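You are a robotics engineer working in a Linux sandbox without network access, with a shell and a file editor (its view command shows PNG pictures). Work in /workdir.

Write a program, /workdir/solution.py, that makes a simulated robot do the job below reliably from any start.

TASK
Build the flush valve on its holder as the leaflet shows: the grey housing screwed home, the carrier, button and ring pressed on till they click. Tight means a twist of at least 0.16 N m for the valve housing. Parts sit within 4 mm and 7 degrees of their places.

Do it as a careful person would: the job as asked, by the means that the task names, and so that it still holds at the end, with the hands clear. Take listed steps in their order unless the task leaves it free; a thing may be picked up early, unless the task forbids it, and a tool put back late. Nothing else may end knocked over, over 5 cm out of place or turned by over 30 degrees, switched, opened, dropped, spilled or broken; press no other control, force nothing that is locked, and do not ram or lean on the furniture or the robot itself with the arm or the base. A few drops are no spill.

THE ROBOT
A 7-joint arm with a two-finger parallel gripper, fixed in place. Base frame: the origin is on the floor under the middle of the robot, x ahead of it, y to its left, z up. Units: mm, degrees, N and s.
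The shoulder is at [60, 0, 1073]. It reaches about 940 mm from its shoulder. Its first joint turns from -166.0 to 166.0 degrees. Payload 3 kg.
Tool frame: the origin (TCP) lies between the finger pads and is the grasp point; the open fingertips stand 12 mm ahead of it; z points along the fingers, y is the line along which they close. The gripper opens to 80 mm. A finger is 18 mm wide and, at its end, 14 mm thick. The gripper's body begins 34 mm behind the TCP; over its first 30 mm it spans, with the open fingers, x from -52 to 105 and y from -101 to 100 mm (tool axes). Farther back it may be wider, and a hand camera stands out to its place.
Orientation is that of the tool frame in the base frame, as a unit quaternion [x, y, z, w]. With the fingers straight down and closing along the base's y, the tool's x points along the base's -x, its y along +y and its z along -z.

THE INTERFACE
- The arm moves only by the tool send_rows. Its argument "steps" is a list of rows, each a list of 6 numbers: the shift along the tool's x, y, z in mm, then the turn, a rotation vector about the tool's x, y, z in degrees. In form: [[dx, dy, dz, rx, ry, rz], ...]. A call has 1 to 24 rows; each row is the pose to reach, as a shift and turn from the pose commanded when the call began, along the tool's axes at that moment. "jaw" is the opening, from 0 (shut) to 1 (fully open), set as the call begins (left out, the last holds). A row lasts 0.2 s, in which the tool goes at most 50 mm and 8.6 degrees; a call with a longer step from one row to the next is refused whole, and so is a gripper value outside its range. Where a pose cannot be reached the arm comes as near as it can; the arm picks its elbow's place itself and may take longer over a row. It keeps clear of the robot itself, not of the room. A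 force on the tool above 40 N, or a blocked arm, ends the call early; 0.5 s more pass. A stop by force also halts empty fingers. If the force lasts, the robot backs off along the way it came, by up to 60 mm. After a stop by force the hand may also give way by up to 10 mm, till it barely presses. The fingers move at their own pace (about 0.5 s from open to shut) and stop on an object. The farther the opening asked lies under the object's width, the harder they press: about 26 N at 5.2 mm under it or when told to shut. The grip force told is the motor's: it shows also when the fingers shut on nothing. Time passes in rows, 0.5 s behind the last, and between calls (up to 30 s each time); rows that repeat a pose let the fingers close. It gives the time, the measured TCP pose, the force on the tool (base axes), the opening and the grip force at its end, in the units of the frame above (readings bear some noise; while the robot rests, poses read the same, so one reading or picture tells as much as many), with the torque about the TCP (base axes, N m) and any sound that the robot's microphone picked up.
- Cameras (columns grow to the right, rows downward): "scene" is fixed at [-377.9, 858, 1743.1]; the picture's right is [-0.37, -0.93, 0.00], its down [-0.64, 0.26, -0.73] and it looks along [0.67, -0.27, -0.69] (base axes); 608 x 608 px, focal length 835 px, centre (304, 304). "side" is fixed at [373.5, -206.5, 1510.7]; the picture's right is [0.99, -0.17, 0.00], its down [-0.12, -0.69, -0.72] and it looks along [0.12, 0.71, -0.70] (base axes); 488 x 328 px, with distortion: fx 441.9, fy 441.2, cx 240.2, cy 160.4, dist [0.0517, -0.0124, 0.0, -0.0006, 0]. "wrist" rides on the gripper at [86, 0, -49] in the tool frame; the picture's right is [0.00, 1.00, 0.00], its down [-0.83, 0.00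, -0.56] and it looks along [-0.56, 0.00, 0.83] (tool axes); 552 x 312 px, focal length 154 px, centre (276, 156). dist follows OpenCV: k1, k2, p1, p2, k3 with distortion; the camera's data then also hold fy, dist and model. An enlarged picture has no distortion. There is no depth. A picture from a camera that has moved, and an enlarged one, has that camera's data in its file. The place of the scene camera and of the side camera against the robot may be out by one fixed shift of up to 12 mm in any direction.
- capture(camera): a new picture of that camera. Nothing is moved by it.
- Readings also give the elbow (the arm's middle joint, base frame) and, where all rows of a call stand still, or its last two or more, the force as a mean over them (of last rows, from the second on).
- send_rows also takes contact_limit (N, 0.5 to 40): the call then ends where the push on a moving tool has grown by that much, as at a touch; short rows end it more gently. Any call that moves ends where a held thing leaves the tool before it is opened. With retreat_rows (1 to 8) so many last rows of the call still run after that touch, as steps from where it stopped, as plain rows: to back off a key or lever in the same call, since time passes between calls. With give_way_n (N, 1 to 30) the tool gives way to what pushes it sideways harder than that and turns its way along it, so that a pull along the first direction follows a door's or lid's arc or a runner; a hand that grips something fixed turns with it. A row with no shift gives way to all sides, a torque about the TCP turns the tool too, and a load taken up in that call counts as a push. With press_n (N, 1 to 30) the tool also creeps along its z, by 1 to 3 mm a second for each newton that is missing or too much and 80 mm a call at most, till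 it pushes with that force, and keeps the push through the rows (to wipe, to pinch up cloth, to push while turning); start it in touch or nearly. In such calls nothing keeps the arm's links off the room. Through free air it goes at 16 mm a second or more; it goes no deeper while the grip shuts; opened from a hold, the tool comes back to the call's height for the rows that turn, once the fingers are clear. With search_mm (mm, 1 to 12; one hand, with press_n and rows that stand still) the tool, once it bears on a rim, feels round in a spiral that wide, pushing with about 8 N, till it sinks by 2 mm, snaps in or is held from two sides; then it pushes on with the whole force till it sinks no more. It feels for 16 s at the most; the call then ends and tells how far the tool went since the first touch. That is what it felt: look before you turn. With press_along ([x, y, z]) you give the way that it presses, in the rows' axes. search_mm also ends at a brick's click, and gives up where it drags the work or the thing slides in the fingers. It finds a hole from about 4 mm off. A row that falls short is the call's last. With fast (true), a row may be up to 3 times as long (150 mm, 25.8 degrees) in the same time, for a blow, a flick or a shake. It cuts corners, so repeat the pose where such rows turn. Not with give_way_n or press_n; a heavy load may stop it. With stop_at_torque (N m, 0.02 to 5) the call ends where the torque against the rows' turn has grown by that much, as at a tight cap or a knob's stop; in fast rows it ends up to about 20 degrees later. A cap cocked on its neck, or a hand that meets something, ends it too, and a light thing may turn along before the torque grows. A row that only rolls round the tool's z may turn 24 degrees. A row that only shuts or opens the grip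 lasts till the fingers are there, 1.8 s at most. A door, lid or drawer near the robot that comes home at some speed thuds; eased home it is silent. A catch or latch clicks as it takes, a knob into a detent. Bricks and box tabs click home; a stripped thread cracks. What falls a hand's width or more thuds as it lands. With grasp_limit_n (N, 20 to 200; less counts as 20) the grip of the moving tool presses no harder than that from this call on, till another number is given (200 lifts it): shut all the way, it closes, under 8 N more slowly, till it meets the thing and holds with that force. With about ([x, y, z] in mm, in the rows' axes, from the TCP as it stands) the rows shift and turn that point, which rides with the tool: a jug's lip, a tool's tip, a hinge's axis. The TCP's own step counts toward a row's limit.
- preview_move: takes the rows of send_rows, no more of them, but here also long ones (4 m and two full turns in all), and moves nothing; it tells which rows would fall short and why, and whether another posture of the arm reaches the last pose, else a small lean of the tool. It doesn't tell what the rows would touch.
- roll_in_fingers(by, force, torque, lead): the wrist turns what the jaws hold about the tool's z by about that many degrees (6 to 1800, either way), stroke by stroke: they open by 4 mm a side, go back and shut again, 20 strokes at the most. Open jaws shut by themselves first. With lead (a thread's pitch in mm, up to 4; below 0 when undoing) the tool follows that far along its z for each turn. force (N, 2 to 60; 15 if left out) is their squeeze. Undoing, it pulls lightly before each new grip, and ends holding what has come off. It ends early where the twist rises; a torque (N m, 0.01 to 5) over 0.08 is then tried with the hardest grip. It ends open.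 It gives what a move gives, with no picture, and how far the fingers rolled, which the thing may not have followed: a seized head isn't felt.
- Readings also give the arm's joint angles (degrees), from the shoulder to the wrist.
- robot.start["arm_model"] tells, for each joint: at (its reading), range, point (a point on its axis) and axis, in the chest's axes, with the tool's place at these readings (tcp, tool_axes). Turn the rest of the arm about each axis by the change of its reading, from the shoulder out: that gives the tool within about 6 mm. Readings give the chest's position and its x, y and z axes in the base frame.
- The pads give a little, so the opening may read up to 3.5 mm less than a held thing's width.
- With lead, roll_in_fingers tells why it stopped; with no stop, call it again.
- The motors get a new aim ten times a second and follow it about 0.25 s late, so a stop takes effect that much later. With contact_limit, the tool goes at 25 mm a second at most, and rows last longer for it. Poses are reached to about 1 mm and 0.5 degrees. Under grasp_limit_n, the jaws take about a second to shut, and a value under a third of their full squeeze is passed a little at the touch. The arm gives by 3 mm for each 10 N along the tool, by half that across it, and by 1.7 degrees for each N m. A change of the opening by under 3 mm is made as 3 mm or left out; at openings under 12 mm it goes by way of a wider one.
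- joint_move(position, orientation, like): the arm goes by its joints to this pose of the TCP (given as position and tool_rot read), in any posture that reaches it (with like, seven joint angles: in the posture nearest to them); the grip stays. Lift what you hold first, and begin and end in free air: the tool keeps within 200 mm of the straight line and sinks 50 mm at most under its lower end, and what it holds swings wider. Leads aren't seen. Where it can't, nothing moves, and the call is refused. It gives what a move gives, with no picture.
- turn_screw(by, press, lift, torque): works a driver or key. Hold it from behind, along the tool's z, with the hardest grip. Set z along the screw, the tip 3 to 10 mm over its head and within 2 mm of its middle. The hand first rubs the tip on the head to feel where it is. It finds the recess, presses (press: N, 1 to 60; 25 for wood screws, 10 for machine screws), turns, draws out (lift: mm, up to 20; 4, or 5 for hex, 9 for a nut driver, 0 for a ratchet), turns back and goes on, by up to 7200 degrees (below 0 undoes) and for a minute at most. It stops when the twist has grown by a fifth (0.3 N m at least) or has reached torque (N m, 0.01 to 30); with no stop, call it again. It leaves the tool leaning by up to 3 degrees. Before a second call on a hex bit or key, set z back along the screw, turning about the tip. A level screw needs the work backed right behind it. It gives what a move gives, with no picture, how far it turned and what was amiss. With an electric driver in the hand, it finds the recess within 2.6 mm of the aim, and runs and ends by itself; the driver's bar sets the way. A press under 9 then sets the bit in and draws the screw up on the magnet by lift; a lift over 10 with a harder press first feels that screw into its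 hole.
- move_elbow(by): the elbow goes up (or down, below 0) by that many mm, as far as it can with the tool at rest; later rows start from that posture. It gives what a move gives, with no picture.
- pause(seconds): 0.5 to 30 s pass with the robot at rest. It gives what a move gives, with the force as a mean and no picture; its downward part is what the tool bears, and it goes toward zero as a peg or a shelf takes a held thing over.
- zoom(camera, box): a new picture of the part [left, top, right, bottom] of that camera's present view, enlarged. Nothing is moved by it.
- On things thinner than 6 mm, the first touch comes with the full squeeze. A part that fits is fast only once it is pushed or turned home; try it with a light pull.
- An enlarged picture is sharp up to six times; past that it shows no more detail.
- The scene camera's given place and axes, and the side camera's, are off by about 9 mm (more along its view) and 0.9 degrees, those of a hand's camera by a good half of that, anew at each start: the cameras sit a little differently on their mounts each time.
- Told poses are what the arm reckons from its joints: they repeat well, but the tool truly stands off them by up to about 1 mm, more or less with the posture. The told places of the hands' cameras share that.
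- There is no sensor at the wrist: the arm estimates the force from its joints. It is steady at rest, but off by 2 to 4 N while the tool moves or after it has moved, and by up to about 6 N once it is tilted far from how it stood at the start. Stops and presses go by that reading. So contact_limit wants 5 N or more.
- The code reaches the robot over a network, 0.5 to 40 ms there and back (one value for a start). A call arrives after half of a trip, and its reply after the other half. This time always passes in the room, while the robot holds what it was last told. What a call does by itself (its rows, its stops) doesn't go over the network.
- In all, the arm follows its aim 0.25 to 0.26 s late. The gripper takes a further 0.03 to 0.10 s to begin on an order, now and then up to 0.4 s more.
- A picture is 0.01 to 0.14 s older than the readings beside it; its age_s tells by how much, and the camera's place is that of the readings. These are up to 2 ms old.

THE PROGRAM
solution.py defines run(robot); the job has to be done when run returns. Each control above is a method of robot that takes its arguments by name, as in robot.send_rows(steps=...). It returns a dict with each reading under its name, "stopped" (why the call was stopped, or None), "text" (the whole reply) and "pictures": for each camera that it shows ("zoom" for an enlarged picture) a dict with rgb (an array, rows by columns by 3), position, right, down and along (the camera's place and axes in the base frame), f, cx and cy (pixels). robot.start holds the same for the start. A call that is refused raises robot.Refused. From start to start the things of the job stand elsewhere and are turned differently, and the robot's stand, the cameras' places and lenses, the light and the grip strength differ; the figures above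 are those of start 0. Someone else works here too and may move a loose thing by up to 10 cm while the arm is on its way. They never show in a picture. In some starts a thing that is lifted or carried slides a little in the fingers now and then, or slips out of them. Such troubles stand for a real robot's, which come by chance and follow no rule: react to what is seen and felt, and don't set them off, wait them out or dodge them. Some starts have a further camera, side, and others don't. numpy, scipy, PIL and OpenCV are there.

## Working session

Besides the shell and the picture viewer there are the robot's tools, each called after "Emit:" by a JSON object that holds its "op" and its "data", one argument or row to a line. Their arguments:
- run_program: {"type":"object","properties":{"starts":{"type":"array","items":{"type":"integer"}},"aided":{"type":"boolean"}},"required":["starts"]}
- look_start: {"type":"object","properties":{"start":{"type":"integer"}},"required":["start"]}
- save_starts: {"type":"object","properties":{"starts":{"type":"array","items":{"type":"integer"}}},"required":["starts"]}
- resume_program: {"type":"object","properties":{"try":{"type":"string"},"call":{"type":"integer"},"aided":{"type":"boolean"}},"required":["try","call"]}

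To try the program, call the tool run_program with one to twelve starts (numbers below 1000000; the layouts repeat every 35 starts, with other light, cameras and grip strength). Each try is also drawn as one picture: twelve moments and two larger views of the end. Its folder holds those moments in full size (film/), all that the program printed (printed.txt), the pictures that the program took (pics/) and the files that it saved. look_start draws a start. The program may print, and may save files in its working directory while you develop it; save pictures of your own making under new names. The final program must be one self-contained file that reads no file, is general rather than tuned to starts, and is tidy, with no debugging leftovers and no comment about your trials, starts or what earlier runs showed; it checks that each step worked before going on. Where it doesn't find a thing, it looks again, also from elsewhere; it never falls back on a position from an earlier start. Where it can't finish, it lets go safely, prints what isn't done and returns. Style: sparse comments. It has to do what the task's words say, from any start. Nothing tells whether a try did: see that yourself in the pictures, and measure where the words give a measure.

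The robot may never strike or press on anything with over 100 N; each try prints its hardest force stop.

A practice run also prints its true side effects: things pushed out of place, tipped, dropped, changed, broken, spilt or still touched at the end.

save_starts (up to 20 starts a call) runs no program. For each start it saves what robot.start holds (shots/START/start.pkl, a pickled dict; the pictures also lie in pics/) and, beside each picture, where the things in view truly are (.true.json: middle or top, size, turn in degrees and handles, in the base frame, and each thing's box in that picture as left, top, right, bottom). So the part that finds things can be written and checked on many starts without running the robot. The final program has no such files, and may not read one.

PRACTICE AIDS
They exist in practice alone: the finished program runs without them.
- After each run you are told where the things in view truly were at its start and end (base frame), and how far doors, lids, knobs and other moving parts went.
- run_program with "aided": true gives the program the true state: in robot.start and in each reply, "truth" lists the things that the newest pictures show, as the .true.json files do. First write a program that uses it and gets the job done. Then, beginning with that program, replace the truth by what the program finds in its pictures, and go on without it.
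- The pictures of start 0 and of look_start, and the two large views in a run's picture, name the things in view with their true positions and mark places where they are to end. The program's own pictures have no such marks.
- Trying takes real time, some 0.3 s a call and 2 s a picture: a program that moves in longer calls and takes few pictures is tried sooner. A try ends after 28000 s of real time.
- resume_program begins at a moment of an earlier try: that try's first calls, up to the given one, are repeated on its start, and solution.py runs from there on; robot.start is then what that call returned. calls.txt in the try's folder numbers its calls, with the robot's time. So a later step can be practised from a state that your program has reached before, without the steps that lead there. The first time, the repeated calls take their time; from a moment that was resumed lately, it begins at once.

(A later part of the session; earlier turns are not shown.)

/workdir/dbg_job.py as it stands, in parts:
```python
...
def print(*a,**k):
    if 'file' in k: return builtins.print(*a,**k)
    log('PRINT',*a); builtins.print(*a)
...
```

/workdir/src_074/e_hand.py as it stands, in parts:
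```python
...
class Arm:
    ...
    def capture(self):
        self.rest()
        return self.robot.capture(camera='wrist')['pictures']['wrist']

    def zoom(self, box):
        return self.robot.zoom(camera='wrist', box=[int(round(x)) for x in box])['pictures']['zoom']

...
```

Emit:
{"op": "run_program", "data": {
  "starts": [500,503,506,509,512,515]
}}

```text
start 500: the program ran to its end; ended at 1317 s after 1087 calls; force stops 0; side effects: none; picture: runs/074_start500/film.png
truly, at the start (base frame, mm): valve seal middle [27.0, 613.0, 744.0], turned -10.0 degrees; overflow pipe middle [187.0, 474.0, 815.0], turned 171.0 degrees; large float middle [340.0, 726.0, 760.0], turned 166.0 degrees; small float middle [284.0, 326.0, 753.0], turned 45.0 degrees; valve housing middle [462.0, 328.0, 769.0], turned 17.0 degrees; button carrier middle [252.0, 693.0, 757.0], turned 4.0 degrees; half flush button middle [634.0, 350.0, 749.0], turned 118.0 degrees; full flush ring middle [495.0, 568.0, 746.0], turned 163.0 degrees
truly, at the end (base frame, mm): valve seal middle [297.0, 510.0, 786.0], turned -28.0 degrees; overflow pipe middle [297.0, 509.0, 865.0], turned 174.0 degrees; large float middle [298.0, 510.0, 814.0], turned -160.0 degrees; small float middle [297.0, 509.0, 883.0], turned 112.0 degrees; valve housing middle [297.0, 509.0, 820.0], turned 94.0 degrees; button carrier middle [297.0, 510.0, 941.0], turned 33.0 degrees; half flush button middle [297.0, 510.0, 956.0], turned -179.0 degrees; full flush ring middle [297.0, 510.0, 954.0], turned -160.0 degrees
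seal: the seal slipped out of the fingers
carrier: the carrier slipped out of the fingers
button: it is not where it was
The flush valve is built.

start 503: the program ran to its end; ended at 1027 s after 849 calls; force stops 0; side effects: none; picture: runs/074_start503/film.png
truly, at the start (base frame, mm): valve seal middle [149.0, 587.0, 744.0], turned -5.0 degrees; overflow pipe middle [131.0, 756.0, 815.0], turned -22.0 degrees; large float middle [230.0, 680.0, 760.0], turned 110.0 degrees; small float middle [338.0, 336.0, 753.0], turned -54.0 degrees; valve housing middle [620.0, 441.0, 769.0], turned -28.0 degrees; button carrier middle [368.0, 696.0, 757.0], turned 75.0 degrees; half flush button middle [467.0, 636.0, 749.0], turned 166.0 degrees; full flush ring middle [539.0, 264.0, 746.0], turned -9.0 degrees
truly, at the end (base frame, mm): valve seal middle [333.0, 545.0, 786.0], turned -56.0 degrees; overflow pipe middle [332.0, 545.0, 865.0], turned -47.0 degrees; large float middle [332.0, 545.0, 814.0], turned 73.0 degrees; small float middle [333.0, 545.0, 883.0], turned -30.0 degrees; valve housing middle [332.0, 544.0, 820.0], turned -105.0 degrees; button carrier middle [332.0, 545.0, 941.0], turned 67.0 degrees; half flush button middle [332.0, 545.0, 956.0], turned 147.0 degrees; full flush ring middle [332.0, 545.0, 954.0], turned 37.0 degrees
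The flush valve is built.

start 506: the program ran to its end; ended at 1090 s after 908 calls; force stops 0; side effects: none; picture: runs/074_start506/film.png
truly, at the start (base frame, mm): valve seal middle [466.0, 402.0, 744.0], turned 112.0 degrees; overflow pipe middle [370.0, 707.0, 815.0], turned 51.0 degrees; large float middle [251.0, 814.0, 760.0], turned 154.0 degrees; small float middle [652.0, 265.0, 753.0], turned -25.0 degrees; valve housing middle [543.0, 587.0, 769.0], turned -69.0 degrees; button carrier middle [253.0, 606.0, 757.0], turned 64.0 degrees; half flush button middle [271.0, 469.0, 749.0], turned 28.0 degrees; full flush ring middle [349.0, 335.0, 746.0], turned -83.0 degrees
truly, at the end (base frame, mm): valve seal middle [368.0, 510.0, 786.0], turned 126.0 degrees; overflow pipe middle [368.0, 509.0, 865.0], turned 60.0 degrees; large float middle [368.0, 510.0, 814.0], turned -155.0 degrees; small float middle [368.0, 509.0, 883.0], turned 11.0 degrees; valve housing middle [368.0, 509.0, 820.0], turned -118.0 degrees; button carrier middle [368.0, 509.0, 941.0], turned 36.0 degrees; half flush button middle [368.0, 509.0, 956.0], turned -38.0 degrees; full flush ring middle [368.0, 509.0, 954.0], turned -88.0 degrees
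The flush valve is built.

start 509: the program ran to its end; ended at 1122 s after 925 calls; force stops 0; side effects: none; picture: runs/074_start509/film.png
truly, at the start (base frame, mm): valve seal middle [204.0, 655.0, 744.0], turned -11.0 degrees; overflow pipe middle [-6.0, 746.0, 815.0], turned -175.0 degrees; large float middle [198.0, 414.0, 760.0], turned 144.0 degrees; small float middle [367.0, 261.0, 753.0], turned -89.0 degrees; valve housing middle [480.0, 175.0, 769.0], turned 57.0 degrees; button carrier middle [179.0, 517.0, 757.0], turned -133.0 degrees; half flush button middle [458.0, 419.0, 749.0], turned 67.0 degrees; full flush ring middle [538.0, 294.0, 746.0], turned 158.0 degrees; flush valve leaflet middle [614.0, 645.0, 873.0], turned -58.0 degrees
truly, at the end (base frame, mm): valve seal middle [333.0, 474.0, 786.0], turned -14.0 degrees; overflow pipe middle [332.0, 474.0, 865.0], turned 136.0 degrees; large float middle [333.0, 474.0, 814.0], turned 62.0 degrees; small float middle [332.0, 474.0, 883.0], turned -10.0 degrees; valve housing middle [332.0, 474.0, 820.0], turned 96.0 degrees; button carrier middle [332.0, 474.0, 941.0], turned -135.0 degrees; half flush button middle [332.0, 474.0, 956.0], turned 108.0 degrees; full flush ring middle [332.0, 474.0, 954.0], turned -143.0 degrees
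seal: the seal slipped out of the fingers
large float: the large float slipped out of the fingers
The flush valve is built.

start 512: the program ran to its end; ended at 1110 s after 917 calls; force stops 0; side effects: none; picture: runs/074_start512/film.png
truly, at the start (base frame, mm): valve seal middle [241.0, 777.0, 744.0], turned -160.0 degrees; overflow pipe middle [227.0, 634.0, 815.0], turned 68.0 degrees; large float middle [279.0, 539.0, 760.0], turned -161.0 degrees; small float middle [472.0, 403.0, 753.0], turned 59.0 degrees; valve housing middle [615.0, 276.0, 769.0], turned 1.0 degrees; button carrier middle [315.0, 679.0, 757.0], turned -142.0 degrees; half flush button middle [698.0, 539.0, 749.0], turned -153.0 degrees; full flush ring middle [698.0, 375.0, 746.0], turned -112.0 degrees
truly, at the end (base frame, mm): valve seal middle [510.0, 510.0, 786.0], turned 180.0 degrees; overflow pipe middle [509.0, 509.0, 865.0], turned 36.0 degrees; large float middle [509.0, 509.0, 814.0], turned 175.0 degrees; small float middle [509.0, 509.0, 883.0], turned 33.0 degrees; valve housing middle [509.0, 509.0, 820.0], turned -164.0 degrees; button carrier middle [509.0, 509.0, 941.0], turned 173.0 degrees; half flush button middle [509.0, 509.0, 956.0], turned 141.0 degrees; full flush ring middle [509.0, 509.0, 954.0], turned -112.0 degrees
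The flush valve is built.

start 515: the program ran to its end; ended at 1140 s after 971 calls; force stops 0; side effects: none; picture: runs/074_start515/film.png
truly, at the start (base frame, mm): valve seal middle [219.0, 797.0, 744.0], turned -48.0 degrees; overflow pipe middle [302.0, 738.0, 815.0], turned 48.0 degrees; large float middle [174.0, 693.0, 760.0], turned 160.0 degrees; small float middle [254.0, 528.0, 753.0], turned -75.0 degrees; valve housing middle [556.0, 453.0, 769.0], turned 133.0 degrees; button carrier middle [409.0, 702.0, 757.0], turned -66.0 degrees; half flush button middle [494.0, 348.0, 749.0], turned 57.0 degrees; full flush ring middle [524.0, 634.0, 746.0], turned 101.0 degrees
truly, at the end (base frame, mm): valve seal middle [403.0, 545.0, 786.0], turned -26.0 degrees; overflow pipe middle [403.0, 545.0, 865.0], turned 64.0 degrees; large float middle [403.0, 544.0, 814.0], turned 152.0 degrees; small float middle [403.0, 545.0, 883.0], turned -104.0 degrees; valve housing middle [403.0, 544.0, 820.0], turned 93.0 degrees; button carrier middle [403.0, 545.0, 941.0], turned -24.0 degrees; half flush button middle [403.0, 545.0, 956.0], turned 97.0 degrees; full flush ring middle [403.0, 545.0, 954.0], turned 81.0 degrees
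small float: it is not where it was
The flush valve is built.
```

Emit:
{"op": "run_program", "data": {
  "starts": [518,521,524,527,531,533]
}}

```text
start 518: the program ran to its end; ended at 1402 s after 1141 calls; force stops 0; side effects: none; picture: runs/075_start518/film.png
truly, at the start (base frame, mm): valve seal middle [238.0, 797.0, 744.0], turned -174.0 degrees; overflow pipe middle [514.0, 737.0, 815.0], turned 80.0 degrees; large float middle [308.0, 610.0, 760.0], turned 116.0 degrees; small float middle [532.0, 317.0, 753.0], turned 93.0 degrees; valve housing middle [790.0, 364.0, 769.0], turned -38.0 degrees; button carrier middle [304.0, 755.0, 757.0], turned -51.0 degrees; half flush button middle [402.0, 483.0, 749.0], turned -157.0 degrees; full flush ring middle [598.0, 486.0, 746.0], turned 36.0 degrees
truly, at the end (base frame, mm): valve seal middle [439.0, 580.0, 786.0], turned -106.0 degrees; overflow pipe middle [439.0, 580.0, 865.0], turned -46.0 degrees; large float middle [439.0, 580.0, 814.0], turned 107.0 degrees; small float middle [439.0, 580.0, 883.0], turned 118.0 degrees; valve housing middle [438.0, 580.0, 820.0], turned -124.0 degrees; button carrier middle [439.0, 580.0, 941.0], turned -93.0 degrees; half flush button middle [439.0, 580.0, 956.0], turned -136.0 degrees; full flush ring middle [439.0, 580.0, 954.0], turned 54.0 degrees
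seal: the seal slipped out of the fingers
overflow pipe: it is not where it was
large float: the large float is not where it was
The flush valve is built.

start 521: the program ran to its end; ended at 1230 s after 1017 calls; force stops 0; side effects: none; picture: runs/075_start521/film.png
truly, at the start (base frame, mm): valve seal middle [369.0, 804.0, 744.0], turned -34.0 degrees; overflow pipe middle [304.0, 653.0, 815.0], turned -31.0 degrees; large float middle [98.0, 726.0, 760.0], turned 53.0 degrees; small float middle [733.0, 296.0, 753.0], turned 42.0 degrees; valve housing middle [527.0, 418.0, 769.0], turned 29.0 degrees; button carrier middle [457.0, 627.0, 757.0], turned -124.0 degrees; half flush button middle [434.0, 219.0, 749.0], turned 87.0 degrees; full flush ring middle [233.0, 444.0, 746.0], turned 88.0 degrees
truly, at the end (base frame, mm): valve seal middle [368.0, 510.0, 786.0], turned -166.0 degrees; overflow pipe middle [367.0, 509.0, 865.0], turned 24.0 degrees; large float middle [367.0, 509.0, 814.0], turned 50.0 degrees; small float middle [367.0, 509.0, 883.0], turned 49.0 degrees; valve housing middle [368.0, 509.0, 820.0], turned 75.0 degrees; button carrier middle [367.0, 509.0, 941.0], turned 175.0 degrees; half flush button middle [367.0, 509.0, 956.0], turned 111.0 degrees; full flush ring middle [367.0, 509.0, 954.0], turned 77.0 degrees
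overflow pipe: the overflow pipe slipped out of the fingers
The flush valve is built.

start 524: the program ran to its end; ended at 1127 s after 920 calls; force stops 0; side effects: none; picture: runs/075_start524/film.png
truly, at the start (base frame, mm): valve seal middle [592.0, 449.0, 744.0], turned 169.0 degrees; overflow pipe middle [289.0, 707.0, 815.0], turned -148.0 degrees; large float middle [323.0, 409.0, 760.0], turned 75.0 degrees; small float middle [276.0, 546.0, 753.0], turned 176.0 degrees; valve housing middle [687.0, 347.0, 769.0], turned -106.0 degrees; button carrier middle [197.0, 601.0, 757.0], turned 21.0 degrees; half flush button middle [507.0, 259.0, 749.0], turned -124.0 degrees; full flush ring middle [551.0, 563.0, 746.0], turned 45.0 degrees
truly, at the end (base frame, mm): valve seal middle [474.0, 474.0, 786.0], turned -171.0 degrees; overflow pipe middle [474.0, 474.0, 865.0], turned -146.0 degrees; large float middle [473.0, 474.0, 814.0], turned 77.0 degrees; small float middle [474.0, 474.0, 883.0], turned 137.0 degrees; valve housing middle [474.0, 474.0, 820.0], turned -115.0 degrees; button carrier middle [474.0, 474.0, 941.0], turned -27.0 degrees; half flush button middle [474.0, 474.0, 956.0], turned -139.0 degrees; full flush ring middle [474.0, 474.0, 954.0], turned 57.0 degrees
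ring: it is not where it was
The flush valve is built.

start 527: the program ran to its end; ended at 1051 s after 873 calls; force stops 0; side effects: none; picture: runs/075_start527/film.png
truly, at the start (base frame, mm): valve seal middle [99.0, 617.0, 744.0], turned -112.0 degrees; overflow pipe middle [164.0, 654.0, 815.0], turned 139.0 degrees; large float middle [241.0, 667.0, 760.0], turned -46.0 degrees; small float middle [494.0, 572.0, 753.0], turned 24.0 degrees; valve housing middle [461.0, 385.0, 769.0], turned -48.0 degrees; button carrier middle [306.0, 752.0, 757.0], turned -150.0 degrees; half flush button middle [564.0, 340.0, 749.0], turned 24.0 degrees; full flush ring middle [387.0, 315.0, 746.0], turned 15.0 degrees
truly, at the end (base frame, mm): valve seal middle [368.0, 510.0, 786.0], turned -152.0 degrees; overflow pipe middle [367.0, 509.0, 865.0], turned 133.0 degrees; large float middle [367.0, 510.0, 814.0], turned -31.0 degrees; small float middle [367.0, 509.0, 883.0], turned 48.0 degrees; valve housing middle [368.0, 509.0, 820.0], turned -133.0 degrees; button carrier middle [367.0, 509.0, 941.0], turned 142.0 degrees; half flush button middle [367.0, 509.0, 956.0], turned 34.0 degrees; full flush ring middle [367.0, 509.0, 954.0], turned 31.0 degrees
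The flush valve is built.

start 531: the program ran to its end; ended at 1100 s after 909 calls; force stops 1, the hardest at 323 N; side effects: none; picture: runs/075_start531/film.png
truly, at the start (base frame, mm): valve seal middle [280.0, 683.0, 744.0], turned 110.0 degrees; overflow pipe middle [334.0, 791.0, 815.0], turned -18.0 degrees; large float middle [244.0, 441.0, 760.0], turned 113.0 degrees; small float middle [635.0, 419.0, 753.0], turned -42.0 degrees; valve housing middle [511.0, 401.0, 769.0], turned 35.0 degrees; button carrier middle [201.0, 784.0, 757.0], turned -109.0 degrees; half flush button middle [539.0, 517.0, 749.0], turned 10.0 degrees; full flush ring middle [471.0, 308.0, 746.0], turned 166.0 degrees
truly, at the end (base frame, mm): valve seal middle [404.0, 474.0, 786.0], turned 119.0 degrees; overflow pipe middle [403.0, 474.0, 865.0], turned -26.0 degrees; large float middle [404.0, 474.0, 814.0], turned 95.0 degrees; small float middle [403.0, 474.0, 883.0], turned -49.0 degrees; valve housing middle [403.0, 474.0, 820.0], turned 91.0 degrees; button carrier middle [403.0, 474.0, 941.0], turned 157.0 degrees; half flush button middle [403.0, 474.0, 956.0], turned -15.0 degrees; full flush ring middle [403.0, 474.0, 954.0], turned 159.0 degrees
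seal: the seal slipped out of the fingers
The flush valve is built.

start 533: the program ran to its end; ended at 1012 s after 844 calls; force stops 0; side effects: none; picture: runs/075_start533/film.png
truly, at the start (base frame, mm): valve seal middle [351.0, 548.0, 744.0], turned -141.0 degrees; overflow pipe middle [672.0, 234.0, 815.0], turned 105.0 degrees; large float middle [520.0, 453.0, 760.0], turned -94.0 degrees; small float middle [641.0, 53.0, 753.0], turned -152.0 degrees; valve housing middle [823.0, 62.0, 769.0], turned 159.0 degrees; button carrier middle [433.0, 143.0, 757.0], turned -68.0 degrees; half flush button middle [730.0, 294.0, 749.0], turned -109.0 degrees; full flush ring middle [528.0, 82.0, 746.0], turned -100.0 degrees
truly, at the end (base frame, mm): valve seal middle [509.0, 226.0, 786.0], turned -69.0 degrees; overflow pipe middle [510.0, 227.0, 865.0], turned 128.0 degrees; large float middle [509.0, 226.0, 814.0], turned -133.0 degrees; small float middle [509.0, 226.0, 883.0], turned -158.0 degrees; valve housing middle [509.0, 226.0, 820.0], turned -120.0 degrees; button carrier middle [510.0, 227.0, 941.0], turned -47.0 degrees; half flush button middle [510.0, 227.0, 956.0], turned -164.0 degrees; full flush ring middle [510.0, 227.0, 954.0], turned -106.0 degrees
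seal: the seal slipped out of the fingers
The flush valve is built.
```

View /workdir/runs/074_start500/film.png

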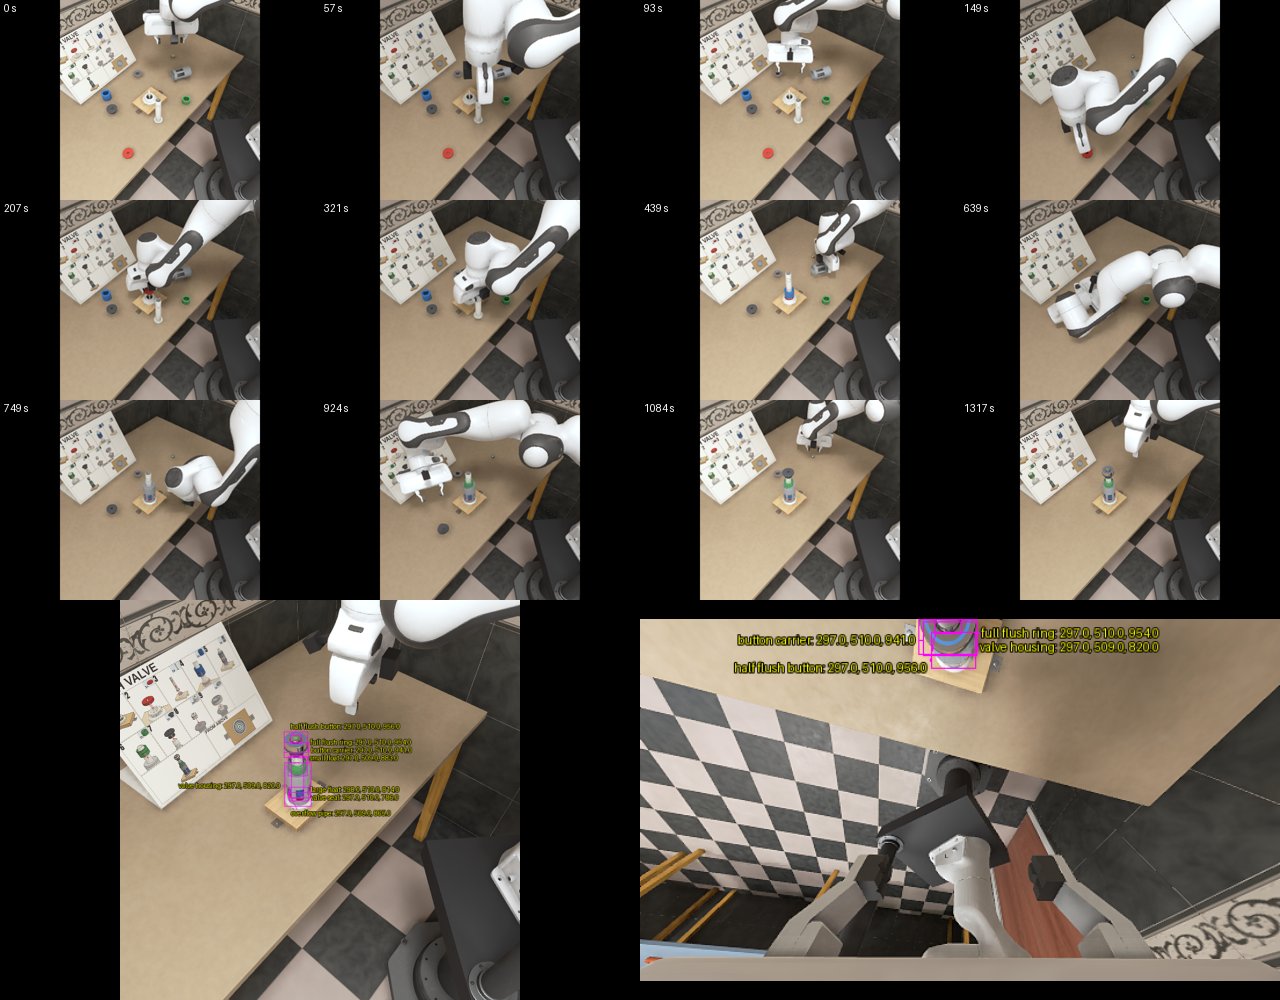

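```bash
cd /workdir; ls runs/075_start531 runs/075_start531/film; cat runs/075_start531/printed.txt; head -5 runs/075_start531/calls.txt; awk '{print NF}' runs/075_start531/calls.txt | sort | uniq -c; grep -i -E "stop|force" runs/075_start531/calls.txt | head; ls runs/075_start531/pics | wc -l; cat mkresume.py; cat dbg_res.py | head -40
```

```text
runs/075_start531:
calls.txt
film
film.png
pics
printed.txt
solution.py

runs/075_start531/film:
00_0s.png
01_35s.png
02_89s.png
03_131s.png
04_182s.png
05_254s.png
06_389s.png
07_532s.png
08_661s.png
09_772s.png
10_952s.png
11_1100s.png
seal: the seal slipped out of the fingers
The flush valve is built.
1 2.0 s send_rows
2 5.0 s send_rows
3 6.7 s joint_move
4 7.5 s send_rows
5 8.6 s pause
    909 4
214
import pickle,sys
s=pickle.load(open(f'shots/{sys.argv[1]}/start.pkl','rb'))
keep={k:v for k,v in s.items() if k not in('pictures','text','truth')}
open('dbg_res.py','w').write('SAVED='+repr(keep)+'''
_run2=run
class Res:
    def __init__(s,r):
        s.r=r; s.Refused=r.Refused
        pics={c:r.capture(camera=c)['pictures'][c] for c in ('scene','wrist')}
        s.start=dict(SAVED,pictures=pics,stopped=None)
    def __getattr__(s,k): return getattr(s.r,k)
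def build(self):
    self.arm.rest(); self.arm.move(self.arm.tcp+80*UP-80*heading(bearing(self.arm.tcp)))
    self.lookout.explore()
    self.persist(self.fetch,'seal'); self.set_down()
Job.build=build
def run(robot): _run2(Res(robot))
''')
SAVED={'stopped': None, 't': 0.0, 'position': [408.0, 383.7, 1017.5], 'tool_rot': [0.0, 1.0, 0.001, 0.0], 'force': [0.0, 0.0, 0.0], 'wrist_torque': [0.0, 0.0, 0.0], 'width': 79.9, 'finger_force': 0.0, 'joint angles': [47.1, -1.5, 0.7, 128.7, 0.0, 52.7, 47.8], 'elbow': [110.0, 55.1, 1390.8], 'chest position': [-0.0, 0.0, 1072.9], 'chest axes': [[1.0, 0.0, 0.0], [0.0, 1.0, 0.0], [0.0, 0.0, 1.0]], 'arm_model': {'at': [47.13, -1.51, 0.67, 128.74, 0.05, 52.69, 47.79], 'range': [[-164.0, 164.0], [-99.0, 99.0], [-164.0, 164.0], [6.0, 174.0], [-164.0, 164.0], [-33.0, 179.0], [-209.0, 119.0]], 'point': [[60.0, 0.0, 0.0], [60.0, 0.0, 0.0], [54.4, -6.1, 315.9], [109.8, 55.0, 318.1], [348.7, 318.4, 151.4], [348.7, 318.4, 151.4], [407.9, 383.7, 44.5]], 'axis': [[0.0, 0.0, 1.0], [-0.7329, 0.6803, 0.0], [-0.0179, -0.0193, 0.9997], [-0.7408, 0.6718, -0.0003], [0.5349, 0.5896, -0.6051], [-0.7404, 0.6721, 0.0004], [0.0006, 0.0012, -1.0]], 'slides': [False, False, False, False, False, False, False], 'tcp': [408.0, 383.8, -55.5], 'tool_axes': [[-1.0, 0.0004, -0.0006], [0.0004, 1.0, 0.0012], [0.0006, 0.0012, -1.0]]}}
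_run2=run
class Res:
    def __init__(s,r):
        s.r=r; s.Refused=r.Refused
        pics={c:r.capture(camera=c)['pictures'][c] for c in ('scene','wrist')}
        s.start=dict(SAVED,pictures=pics,stopped=None)
    def __getattr__(s,k): return getattr(s.r,k)
def build(self):
    self.arm.rest(); self.arm.move(self.arm.tcp+80*UP-80*heading(bearing(self.arm.tcp)))
    self.lookout.explore()
    self.persist(self.fetch,'seal'); self.set_down()
Job.build=build
def run(robot): _run2(Res(robot))
```

View /workdir/runs/075_start531/film.png

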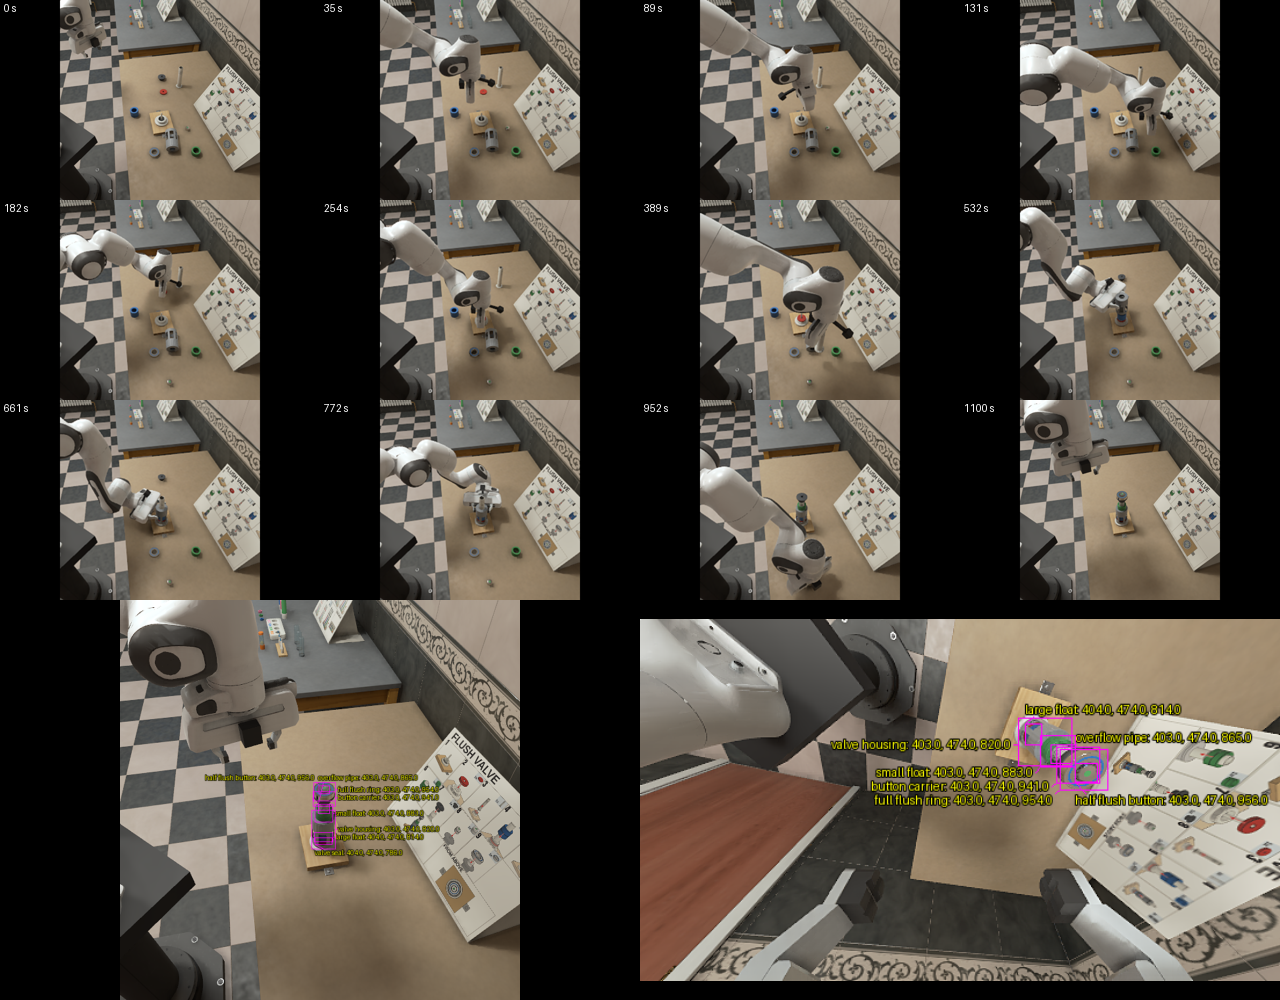

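```bash
cd /workdir; python3 - <<'EOF'
rows=[l.split() for l in open('runs/075_start531/calls.txt')]
t=0; out=[]
for n,tt,_,k in rows:
    tt=float(tt); out.append(f"{n}:{ {'send_rows':'s','pause':'P','zoom':'Z','capture':'C','joint_move':'J'}[k]}{tt-t:.1f}"); t=tt
for i in range(0,len(out),20): print(rows[i][1].rjust(7),' '.join(out[i:i+20]))
EOF
```

```text
    2.0 1:s2.0 2:s3.0 3:J1.7 4:s0.8 5:P1.1 6:C0.0 7:Z0.0 8:Z0.0 9:Z0.1 10:Z0.0 11:Z0.1 12:Z0.0 13:s1.8 14:s2.0 15:P1.0 16:Z0.0 17:s1.0 18:s2.9 19:J1.3 20:s0.7
   20.6 21:P1.1 22:Z0.0 23:s1.0 24:s2.9 25:s2.9 26:J1.2 27:s1.0 28:s0.7 29:P1.0 30:Z0.0 31:s1.0 32:s2.7 33:J1.1 34:P1.0 35:Z0.0 36:s1.1 37:s2.9 38:s3.0 39:s1.1 40:P1.0
   46.2 41:C0.0 42:Z0.1 43:Z0.0 44:Z0.1 45:Z0.0 46:Z0.0 47:Z0.1 48:s0.8 49:s2.7 50:J1.2 51:P1.0 52:C0.0 53:Z0.1 54:Z0.0 55:Z0.1 56:Z0.0 57:Z0.0 58:Z0.1 59:s14.3 60:s3.0
   71.3 61:s1.5 62:s0.9 63:P1.0 64:Z0.1 65:s1.1 66:s2.3 67:s1.0 68:P1.0 69:Z0.0 70:s1.1 71:s2.2 72:s0.9 73:P1.0 74:Z0.0 75:s1.1 76:s2.8 77:J1.2 78:s0.9 79:P1.0 80:Z0.0
   92.1 81:s1.2 82:s3.1 83:s1.0 84:P1.0 85:Z0.0 86:s7.6 87:s0.9 88:s3.0 89:s2.9 90:J1.1 91:s2.7 92:s1.2 93:P1.0 94:C0.0 95:P1.1 96:Z0.0 97:s0.8 98:s2.9 99:P1.0 100:Z0.0
  124.2 101:s0.8 102:s0.7 103:s0.8 104:s0.7 105:s1.1 106:P1.1 107:s1.5 108:P1.0 109:Z0.0 110:s2.3 111:s3.0 112:s0.9 113:s1.5 114:P1.1 115:Z0.0 116:s3.8 117:s0.7 118:s1.0 119:s0.7 120:s0.8
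  147.9 121:P1.0 122:s1.1 123:s1.2 124:s1.1 125:s1.1 126:s1.2 127:s1.1 128:s1.1 129:s1.1 130:s1.2 131:s1.1 132:s1.1 133:s1.2 134:s1.5 135:s3.2 136:s1.1 137:s2.9 138:J1.0 139:s1.2 140:s1.3
  174.7 141:P1.0 142:C0.0 143:P1.0 144:Z0.1 145:s0.7 146:s3.0 147:P1.0 148:Z0.0 149:s0.8 150:s0.7 151:s0.9 152:s0.7 153:s1.7 154:P1.0 155:s1.5 156:P1.0 157:Z0.1 158:s2.0 159:s3.1 160:s1.0
  196.0 161:P1.0 162:Z0.0 163:s0.8 164:Z0.0 165:s1.0 166:s0.8 167:s0.7 168:s0.8 169:P1.0 170:s1.1 171:s1.1 172:s1.2 173:s1.1 174:s1.1 175:s1.2 176:s1.1 177:s1.1 178:s1.1 179:s1.2 180:s1.1
  214.7 181:s1.2 182:s1.1 183:s1.1 184:s1.2 185:s1.1 186:s1.1 187:s1.1 188:s1.2 189:s1.1 190:s1.1 191:s1.2 192:s1.1 193:s1.1 194:s1.2 195:s1.1 196:s1.1 197:s1.2 198:s1.1 199:s1.1 200:s1.1
  237.3 201:s1.2 202:s1.1 203:s1.1 204:s1.2 205:s1.1 206:s1.1 207:s1.2 208:s1.1 209:s1.1 210:s1.1 211:s1.2 212:s1.1 213:s1.1 214:s1.2 215:s1.1 216:s1.1 217:s1.2 218:s1.1 219:s1.4 220:P1.0
  260.0 221:s1.1 222:s2.3 223:P1.1 224:Z0.0 225:P1.1 226:Z0.0 227:s1.2 228:s0.7 229:s0.7 230:s0.8 231:s0.7 232:P1.0 233:s5.4 234:s2.5 235:s1.1 236:s1.2 237:s1.1 238:s1.1 239:s1.2 240:s1.1
  285.4 241:s1.1 242:s1.2 243:s1.1 244:s1.1 245:s1.1 246:s1.2 247:s1.1 248:s1.1 249:s1.2 250:s1.1 251:s1.1 252:s1.2 253:s1.1 254:s1.1 255:s1.2 256:s1.1 257:s1.1 258:s2.6 259:s2.8 260:s1.0
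  313.0 261:s3.1 262:J1.0 263:s0.8 264:P1.0 265:C0.0 266:P1.1 267:Z0.0 268:s1.6 269:s3.1 270:P1.0 271:Z0.0 272:s0.8 273:s0.7 274:s0.8 275:s0.7 276:s1.6 277:P1.1 278:s1.5 279:P1.0 280:Z0.1
  332.8 281:s1.9 282:s3.1 283:s2.9 284:s2.9 285:J1.3 286:s0.9 287:s0.9 288:P1.0 289:Z0.1 290:s4.1 291:s0.8 292:P1.0 293:s1.1 294:s1.1 295:s1.2 296:s1.1 297:s1.1 298:s1.2 299:s1.1 300:s1.1
  362.0 301:s1.2 302:s1.1 303:s1.1 304:s1.8 305:s1.3 306:s1.7 307:s0.9 308:P1.0 309:C0.0 310:P1.1 311:Z0.0 312:s0.9 313:s2.9 314:P1.0 315:Z0.0 316:s0.8 317:s0.7 318:s0.8 319:s0.7 320:s1.1
  382.0 321:P1.1 322:s1.5 323:P1.0 324:Z0.1 325:s1.3 326:s2.9 327:s2.6 328:J1.1 329:P1.0 330:Z0.0 331:s1.2 332:Z0.0 333:s1.0 334:s0.7 335:P1.1 336:s4.1 337:s1.1 338:s1.2 339:s1.1 340:s1.1
  407.3 341:s1.2 342:s1.1 343:s1.1 344:s1.2 345:s1.1 346:s1.1 347:s1.2 348:s1.1 349:s1.1 350:s1.1 351:s1.2 352:s1.1 353:s1.2 354:s1.1 355:s1.1 356:s1.1 357:s1.4 358:s1.1 359:s2.2 360:P1.0
  429.9 361:Z0.0 362:s2.5 363:s1.0 364:s1.7 365:s1.1 366:P1.1 367:C0.0 368:P1.0 369:Z0.1 370:s0.8 371:s2.9 372:P1.0 373:Z0.0 374:s0.8 375:s0.7 376:s0.8 377:s0.7 378:s1.1 379:P1.1 380:s1.5
  450.8 381:P1.0 382:Z0.0 383:s2.8 384:s2.1 385:P1.1 386:Z0.0 387:s0.9 388:s0.7 389:s0.7 390:s0.8 391:Z0.0 392:s1.0 393:s0.7 394:s0.7 395:s0.8 396:P1.0 397:s5.3 398:s2.8 399:s1.1 400:s1.1
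  475.6 401:s1.2 402:s1.1 403:s1.1 404:s1.2 405:s0.9 406:s2.5 407:P1.0 408:Z0.1 409:s2.1 410:s0.9 411:s2.9 412:s0.8 413:s1.1 414:P1.0 415:C0.0 416:P1.1 417:Z0.0 418:s0.8 419:s4.0 420:P1.0
  499.2 421:Z0.0 422:s0.8 423:s1.7 424:P1.0 425:s1.5 426:P1.0 427:Z0.1 428:s3.9 429:s3.0 430:s1.9 431:P1.1 432:Z0.0 433:s1.0 434:s0.7 435:s0.7 436:s0.8 437:s0.9 438:s0.7 439:s0.8 440:s0.7
  526.8 441:s5.3 442:s5.2 443:s0.7 444:s0.7 445:s0.8 446:s0.7 447:P1.0 448:s1.1 449:s1.2 450:s1.1 451:s1.2 452:s1.1 453:s1.1 454:s1.2 455:s1.1 456:s1.1 457:s1.1 458:s1.2 459:s1.1 460:s1.1
  551.8 461:s1.2 462:s1.1 463:s1.1 464:s1.2 465:s1.1 466:s1.1 467:s1.2 468:s1.1 469:s1.1 470:s1.2 471:s1.1 472:s1.1 473:s1.2 474:s1.1 475:s1.1 476:s1.2 477:s1.1 478:s1.1 479:s1.1 480:s1.2
  574.4 481:s1.1 482:s1.1 483:s1.2 484:s1.1 485:s1.2 486:P1.0 487:s1.1 488:s1.1 489:s1.2 490:s1.1 491:s1.1 492:s1.2 493:s1.1 494:s1.1 495:s1.2 496:s1.1 497:s1.1 498:s1.1 499:s1.2 500:s1.1
  597.0 501:s1.2 502:s0.9 503:s1.1 504:s4.1 505:s1.5 506:s1.0 507:s3.3 508:P1.0 509:Z0.0 510:s0.9 511:s0.8 512:s0.7 513:s0.7 514:s1.8 515:P1.0 516:s4.1 517:s1.6 518:s0.9 519:s3.5 520:P1.1
  627.0 521:Z0.0 522:s0.9 523:s0.7 524:s0.8 525:s0.7 526:s1.9 527:P1.1 528:s4.1 529:s1.1 530:s1.2 531:s3.5 532:P1.0 533:Z0.1 534:s1.0 535:s0.8 536:s0.7 537:s0.8 538:s1.7 539:P1.0 540:s4.2
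  655.9 541:s1.6 542:s1.1 543:s3.6 544:P1.0 545:Z0.0 546:s0.9 547:s0.8 548:s0.7 549:s1.9 550:P1.1 551:s4.1 552:s2.1 553:s1.1 554:s3.5 555:P1.1 556:Z0.0 557:s0.9 558:s0.7 559:s0.8 560:s0.7
  683.9 561:s1.9 562:P1.1 563:s4.2 564:s1.3 565:s1.1 566:s3.4 567:P1.0 568:Z0.0 569:s0.9 570:s2.0 571:P1.0 572:s4.1 573:s1.6 574:s1.1 575:s3.5 576:P1.1 577:Z0.0 578:s0.9 579:s0.7 580:s0.8
  714.4 581:s0.7 582:s1.9 583:P1.1 584:s4.1 585:s1.1 586:s1.2 587:s3.3 588:P1.0 589:Z0.0 590:s0.9 591:s0.8 592:s0.7 593:s0.7 594:s1.8 595:P1.0 596:s4.1 597:s1.0 598:s1.1 599:s3.7 600:P1.0
  744.9 601:Z0.0 602:s0.9 603:s0.7 604:s0.8 605:s0.7 606:s1.9 607:P1.1 608:s4.1 609:s1.5 610:s1.2 611:s3.5 612:P1.0 613:Z0.1 614:s0.9 615:s0.7 616:s0.7 617:s0.8 618:s1.7 619:P1.0 620:s4.1
  774.1 621:s1.8 622:s1.1 623:s3.6 624:P1.0 625:Z0.0 626:s0.9 627:s0.7 628:s0.8 629:s0.7 630:s1.9 631:P1.1 632:s2.7 633:s1.1 634:s1.2 635:s1.9 636:P1.0 637:Z0.0 638:s0.9 639:s0.8 640:s0.7
  796.9 641:s0.7 642:s2.0 643:P1.0 644:s1.5 645:s0.9 646:s1.1 647:s1.1 648:P1.1 649:Z0.0 650:s4.3 651:s1.9 652:s2.1 653:s3.1 654:s2.7 655:J1.2 656:s1.9 657:P1.0 658:Z0.0 659:s0.8 660:s2.9
  828.6 661:P1.1 662:Z0.0 663:s0.8 664:s1.1 665:P1.0 666:s1.5 667:P1.1 668:Z0.0 669:s2.2 670:s3.0 671:P1.0 672:Z0.0 673:s0.8 674:s0.8 675:s0.7 676:s0.7 677:Z0.1 678:s0.9 679:s0.8 680:s0.7
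  846.5 681:s0.7 682:P1.1 683:s5.3 684:s1.3 685:s1.2 686:s1.1 687:s1.1 688:s1.2 689:s1.1 690:s1.1 691:s1.1 692:s1.2 693:s2.5 694:P1.0 695:Z0.1 696:s2.1 697:s0.8 698:s3.1 699:J1.1 700:P1.0
  875.1 701:Z0.1 702:s0.8 703:s2.9 704:P1.0 705:Z0.0 706:s0.8 707:s1.1 708:P1.1 709:s1.5 710:P1.0 711:Z0.0 712:s1.2 713:s2.9 714:s2.3 715:J1.4 716:P1.0 717:Z0.0 718:s0.9 719:s0.7 720:s0.8
  897.2 721:s0.7 722:Z0.0 723:s1.0 724:s0.7 725:s0.8 726:s0.7 727:P1.0 728:s1.1 729:s1.2 730:s1.1 731:s1.2 732:s1.1 733:s1.1 734:s1.1 735:s1.2 736:s1.1 737:s1.1 738:s1.2 739:s1.1 740:s1.1
  917.3 741:s1.2 742:s1.1 743:s1.1 744:s1.1 745:s1.2 746:s1.1 747:s1.1 748:s1.2 749:s1.1 750:s1.1 751:s1.2 752:s0.9 753:s1.1 754:s1.8 755:P1.0 756:Z0.0 757:s1.8 758:s0.9 759:s2.3 760:J1.1
  940.9 761:s1.4 762:P1.0 763:Z0.0 764:s0.8 765:s2.9 766:P1.0 767:Z0.1 768:s0.7 769:s0.8 770:s0.7 771:s0.7 772:s1.6 773:P1.0 774:s1.5 775:P1.0 776:Z0.1 777:s1.7 778:s3.0 779:s1.5 780:P1.0
  962.0 781:Z0.0 782:s0.8 783:s0.8 784:s0.7 785:s0.7 786:Z0.1 787:s0.9 788:s0.8 789:s0.7 790:s0.7 791:P1.1 792:s1.1 793:s1.1 794:s1.1 795:s1.2 796:s1.1 797:s1.1 798:s1.2 799:s1.1 800:s1.1
  980.6 801:s1.2 802:s1.1 803:s1.1 804:s1.2 805:s1.1 806:s1.1 807:s1.2 808:s1.1 809:s1.5 810:s1.2 811:s1.7 812:P1.0 813:Z0.0 814:s1.2 815:s0.9 816:s0.7 817:s0.8 818:s0.7 819:P1.0 820:s2.9
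 1003.3 821:s1.2 822:s1.1 823:s1.1 824:s1.2 825:s1.1 826:s1.1 827:s1.2 828:s1.1 829:s1.1 830:s1.2 831:s1.1 832:s1.1 833:s1.2 834:s1.1 835:s1.1 836:s1.1 837:s1.2 838:s1.1 839:s1.1 840:s1.2
 1025.9 841:s1.1 842:s1.5 843:s2.7 844:s1.2 845:s1.5 846:s1.6 847:P1.0 848:Z0.0 849:s0.8 850:s2.9 851:P1.1 852:Z0.0 853:s0.8 854:s0.7 855:s0.7 856:s0.8 857:s1.1 858:P1.0 859:s1.5 860:P1.0
 1047.9 861:Z0.1 862:s3.0 863:s2.4 864:J1.0 865:P1.0 866:Z0.0 867:s0.9 868:s0.8 869:s0.7 870:Z0.0 871:s1.0 872:s0.9 873:s0.7 874:s0.7 875:P1.0 876:s1.2 877:s1.1 878:s1.1 879:s1.2 880:s1.1
 1068.8 881:s1.1 882:s1.2 883:s1.1 884:s1.1 885:s1.2 886:s1.1 887:s1.1 888:s1.2 889:s1.1 890:s1.1 891:s1.2 892:s1.1 893:s1.1 894:s1.1 895:s1.2 896:s1.1 897:s1.1 898:s1.2 899:s1.1 900:s1.5
 1091.9 901:s1.2 902:s1.7 903:P1.0 904:Z0.1 905:P1.1 906:s0.7 907:s1.2 908:s0.8 909:s1.5
```

```bash
cd /workdir; cat > solution.py <<'EOF'
def run(robot):
    print(robot.start['text'])
    r=robot.pause(seconds=0.5); print(r['text'])
    robot.capture(camera='wrist'); robot.zoom(camera='wrist',box=[196,110,356,200])
EOF
```

```text
(no output)
```

Emit:
{"op": "resume_program", "data": {
  "try": "075_start531",
  "call": 219
}}

```text
start 531: the program ran to its end; ended at 259 s after 3 calls; force stops 1, the hardest at 323 N; side effects: none; picture: runs/076_start531/film.png
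truly, at the start (base frame, mm): valve seal middle [280.0, 683.0, 744.0], turned 110.0 degrees; overflow pipe middle [334.0, 791.0, 815.0], turned -18.0 degrees; large float middle [244.0, 441.0, 760.0], turned 113.0 degrees; small float middle [635.0, 419.0, 753.0], turned -42.0 degrees; valve housing middle [511.0, 401.0, 769.0], turned 35.0 degrees; button carrier middle [201.0, 784.0, 757.0], turned -109.0 degrees; half flush button middle [539.0, 517.0, 749.0], turned 10.0 degrees; full flush ring middle [471.0, 308.0, 746.0], turned 166.0 degrees
truly, at the end (base frame, mm): valve seal middle [403.0, 473.0, 786.0], turned 119.0 degrees; overflow pipe middle [334.0, 791.0, 815.0], turned -18.0 degrees; large float middle [244.0, 441.0, 760.0], turned 113.0 degrees; small float middle [635.0, 419.0, 753.0], turned -42.0 degrees; valve housing middle [511.0, 401.0, 769.0], turned 35.0 degrees; button carrier middle [201.0, 784.0, 757.0], turned -109.0 degrees; half flush button middle [605.0, 230.0, 749.0], turned -22.0 degrees; full flush ring middle [471.0, 308.0, 746.0], turned 166.0 degrees; flush valve leaflet middle [712.0, 637.0, 873.0], turned -38.0 degrees
t: 257.9
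position: [402.1, 475.7, 804.2]
tool_rot: [0.971, 0.24, 0.018, -0.001]
force: [-1.2, 2.2, 2.7]
mean force: [-6.86, -24.99, 52.34]
wrist_torque: [-0.17, -0.22, 0.05]
width: 12.3
finger_force: 0.0
joint angles: [53.2, 30.7, 1.1, 119.9, -3.8, 27.8, -150.3]
elbow: [198.1, 187.1, 1303.0]
joints allow a turn about the tool's z of: [310.0, -90.0]
chest position: [-0.2, -0.1, 1073.1]
chest axes: [[1.0, 0.0, 0.0003], [0.0, 1.0, 0.0], [-0.0003, 0.0, 1.0]]
stops so far: 1, the hardest at 323 N
stopped in row 3: the force on the tool passed its limit at 323 N (the readings are from after the stop); the commanded pose is now the measured one
t: 258.9
position: [404.0, 474.4, 802.9]
tool_rot: [0.97, 0.243, 0.019, -0.004]
force: [-1.0, -1.5, 3.8]
mean force: [-1.11, -1.45, 3.63]
wrist_torque: [-0.3, -0.2, -0.12]
width: 8.0
finger_force: 38.7
joint angles: [52.7, 30.8, 1.3, 120.2, -3.8, 27.2, -151.0]
elbow: [199.2, 186.0, 1301.9]
chest position: [0.1, -0.2, 1073.1]
chest axes: [[1.0, 0.0, 0.0], [0.0, 1.0, 0.0001], [0.0, -0.0001, 1.0]]
stops so far: 1, the hardest at 323 N
```

```bash
cd /workdir; cat > solution.py <<'EOF'
def run(robot):
    s=robot.start
    print({k:s[k] for k in ('t','position','tool_rot','force','mean force','wrist_torque','width','finger_force','stopped') if k in s})
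    robot.capture(camera='wrist'); robot.zoom(camera='wrist',box=[206,120,346,200])
EOF
cat src/c_parts.py
```

```text
# ---------------------------------------------------------------- the parts

SHAPES = {
    'base': Shape([(0, 0), (36, 0), (36, 8), (26, 8), (26, 22.5), (24.5, 24), (16, 24), (16, 13), (4.2, 13), (4.2, 64),
                   (1.8, 70), (0, 70)],
                  [(36, 8), (16, 24), (24.5, 24), (1.8, 70)], [(4.2, 20, 63)], 'white', [(31, 8), (21, 24)]),
    'seal': Shape([(4.5, 1.5), (6, 0), (23, 0), (23, 8), (6, 8), (4.5, 6.5)],
                  [(22.9, 0.4), (22.9, 7.6), (4.5, 6.5)], [], 'red', [(10, 8), (19, 8)], [(4.5, 1.5)]),
    'pipe': Shape([(0, 0), (21, 0), (21, 4), (13, 4), (13, 148), (12, 150), (10.8, 150), (10.8, 30), (0, 30)],
                  [(20.9, 3.6), (10.8, 150)], [(13, 10, 145)], 'white',
                  [(16, 4), (19, 4), (11.5, 150)] + [(9, h) for h in range(20, 140, 20)],
                  [(21, 0.2), (13, 149)]),
    'blue': Shape([(13.6, 2), (15.6, 0), (23.5, 0), (23.5, 40), (15.6, 40), (13.6, 38)],
                  [(23.5, 0.5), (23.4, 39.5), (13.6, 38)], [(23.5, 2, 38)], 'blue', [(20, 3), (20, 20), (19, 39)],
                  [(13.6, 2)]),
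    'housing': Shape([(26, 0), (29, 0), (29, 100), (14, 100), (14, 95), (26, 95)],
                     [(29, 0), (29, 100)], [(29, 2, 98)], 'grey', [(27, 8), (26, 62), (26, 78), (26, 94)]),
    'green': Shape([(13.6, 2), (15.6, 0), (21, 0), (21, 26), (15.6, 26), (13.6, 24)],
                   [(21, 0.5), (20.9, 25.5), (13.6, 24)], [(21, 2, 24)], 'green', [(18, 3), (18, 14), (18, 25)],
                   [(13.6, 2)]),
    'carrier': Shape([(13.2, 2), (15, 0), (17, 0), (17, 18), (26, 18), (26, 23), (5, 23), (5, 32), (3.5, 33.6), (0, 33.6),
                      (0, 18), (13.2, 18)],
                     [(26, 18.6), (26, 22.8), (3.5, 33.6)], [], 'dark', [(12, 23), (23, 22)], [(17, 0.2), (13.2, 2)]),
    'button': Shape([(5.2, 1.6), (6.8, 0), (11.5, 0), (11.5, 15), (10, 16.6), (4, 17.4), (0, 17.4), (0, 11), (5.2, 11)],
                    [(4, 17.4), (10, 16.6), (11.5, 10), (11.4, 0.1)], [(11.5, 1, 14.5)], 'green', [(1, 17.2), (2.5, 17.2)],
                    [(6.8, 0), (5.2, 1.6)]),
    'ring': Shape([(12, 2), (14, 0), (25, 0), (25, 13), (12.8, 13), (12, 12.2)],
                  [(17.9, 13.1), (20.4, 13.1), (12.8, 13), (24.6, 12.9)], [], 'blue', [(18.9, 13), (19.4, 13)],
                  [(24.6, 0.1), (14, 0), (12, 2)]),
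}

LABELS = {'base': 'valve base', 'seal': 'seal', 'pipe': 'overflow pipe', 'blue': 'large float', 'housing': 'housing',
          'green': 'small float', 'carrier': 'carrier', 'button': 'button', 'ring': 'ring'}
EITHER_WAY_UP = ('seal', 'blue', 'green')
CHROME = ('button', 'ring')
LYING = {'pipe': 93, 'housing': 90}
```

Emit:
{"op": "resume_program", "data": {
  "try": "075_start531",
  "call": 218
}}

```text
start 531: the program ran to its end; ended at 257 s after 2 calls; force stops 0; side effects: fv seal is still touched; picture: runs/077_start531/film.png
truly, at the start (base frame, mm): valve seal middle [280.0, 683.0, 744.0], turned 110.0 degrees; overflow pipe middle [334.0, 791.0, 815.0], turned -18.0 degrees; large float middle [244.0, 441.0, 760.0], turned 113.0 degrees; small float middle [635.0, 419.0, 753.0], turned -42.0 degrees; valve housing middle [511.0, 401.0, 769.0], turned 35.0 degrees; button carrier middle [201.0, 784.0, 757.0], turned -109.0 degrees; half flush button middle [539.0, 517.0, 749.0], turned 10.0 degrees; full flush ring middle [471.0, 308.0, 746.0], turned 166.0 degrees
truly, at the end (base frame, mm): valve seal middle [404.0, 474.0, 786.0], turned 113.0 degrees; overflow pipe middle [334.0, 791.0, 815.0], turned -18.0 degrees; large float middle [244.0, 441.0, 760.0], turned 113.0 degrees; small float middle [635.0, 419.0, 753.0], turned -42.0 degrees; valve housing middle [511.0, 401.0, 769.0], turned 35.0 degrees; button carrier middle [201.0, 784.0, 757.0], turned -109.0 degrees; half flush button middle [605.0, 230.0, 749.0], turned -22.0 degrees; full flush ring middle [471.0, 308.0, 746.0], turned 166.0 degrees; flush valve leaflet middle [712.0, 637.0, 873.0], turned -38.0 degrees
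{'t': 256.5, 'position': [403.9, 474.6, 796.4], 'tool_rot': [0.966, 0.258, 0.009, -0.004], 'force': [-6.5, -10.1, 25.3], 'mean force': [-6.61, -10.09, 25.27], 'wrist_torque': [-0.03, -0.35, 0.15], 'width': 42.1, 'finger_force': 37.4, 'stopped': None}
```

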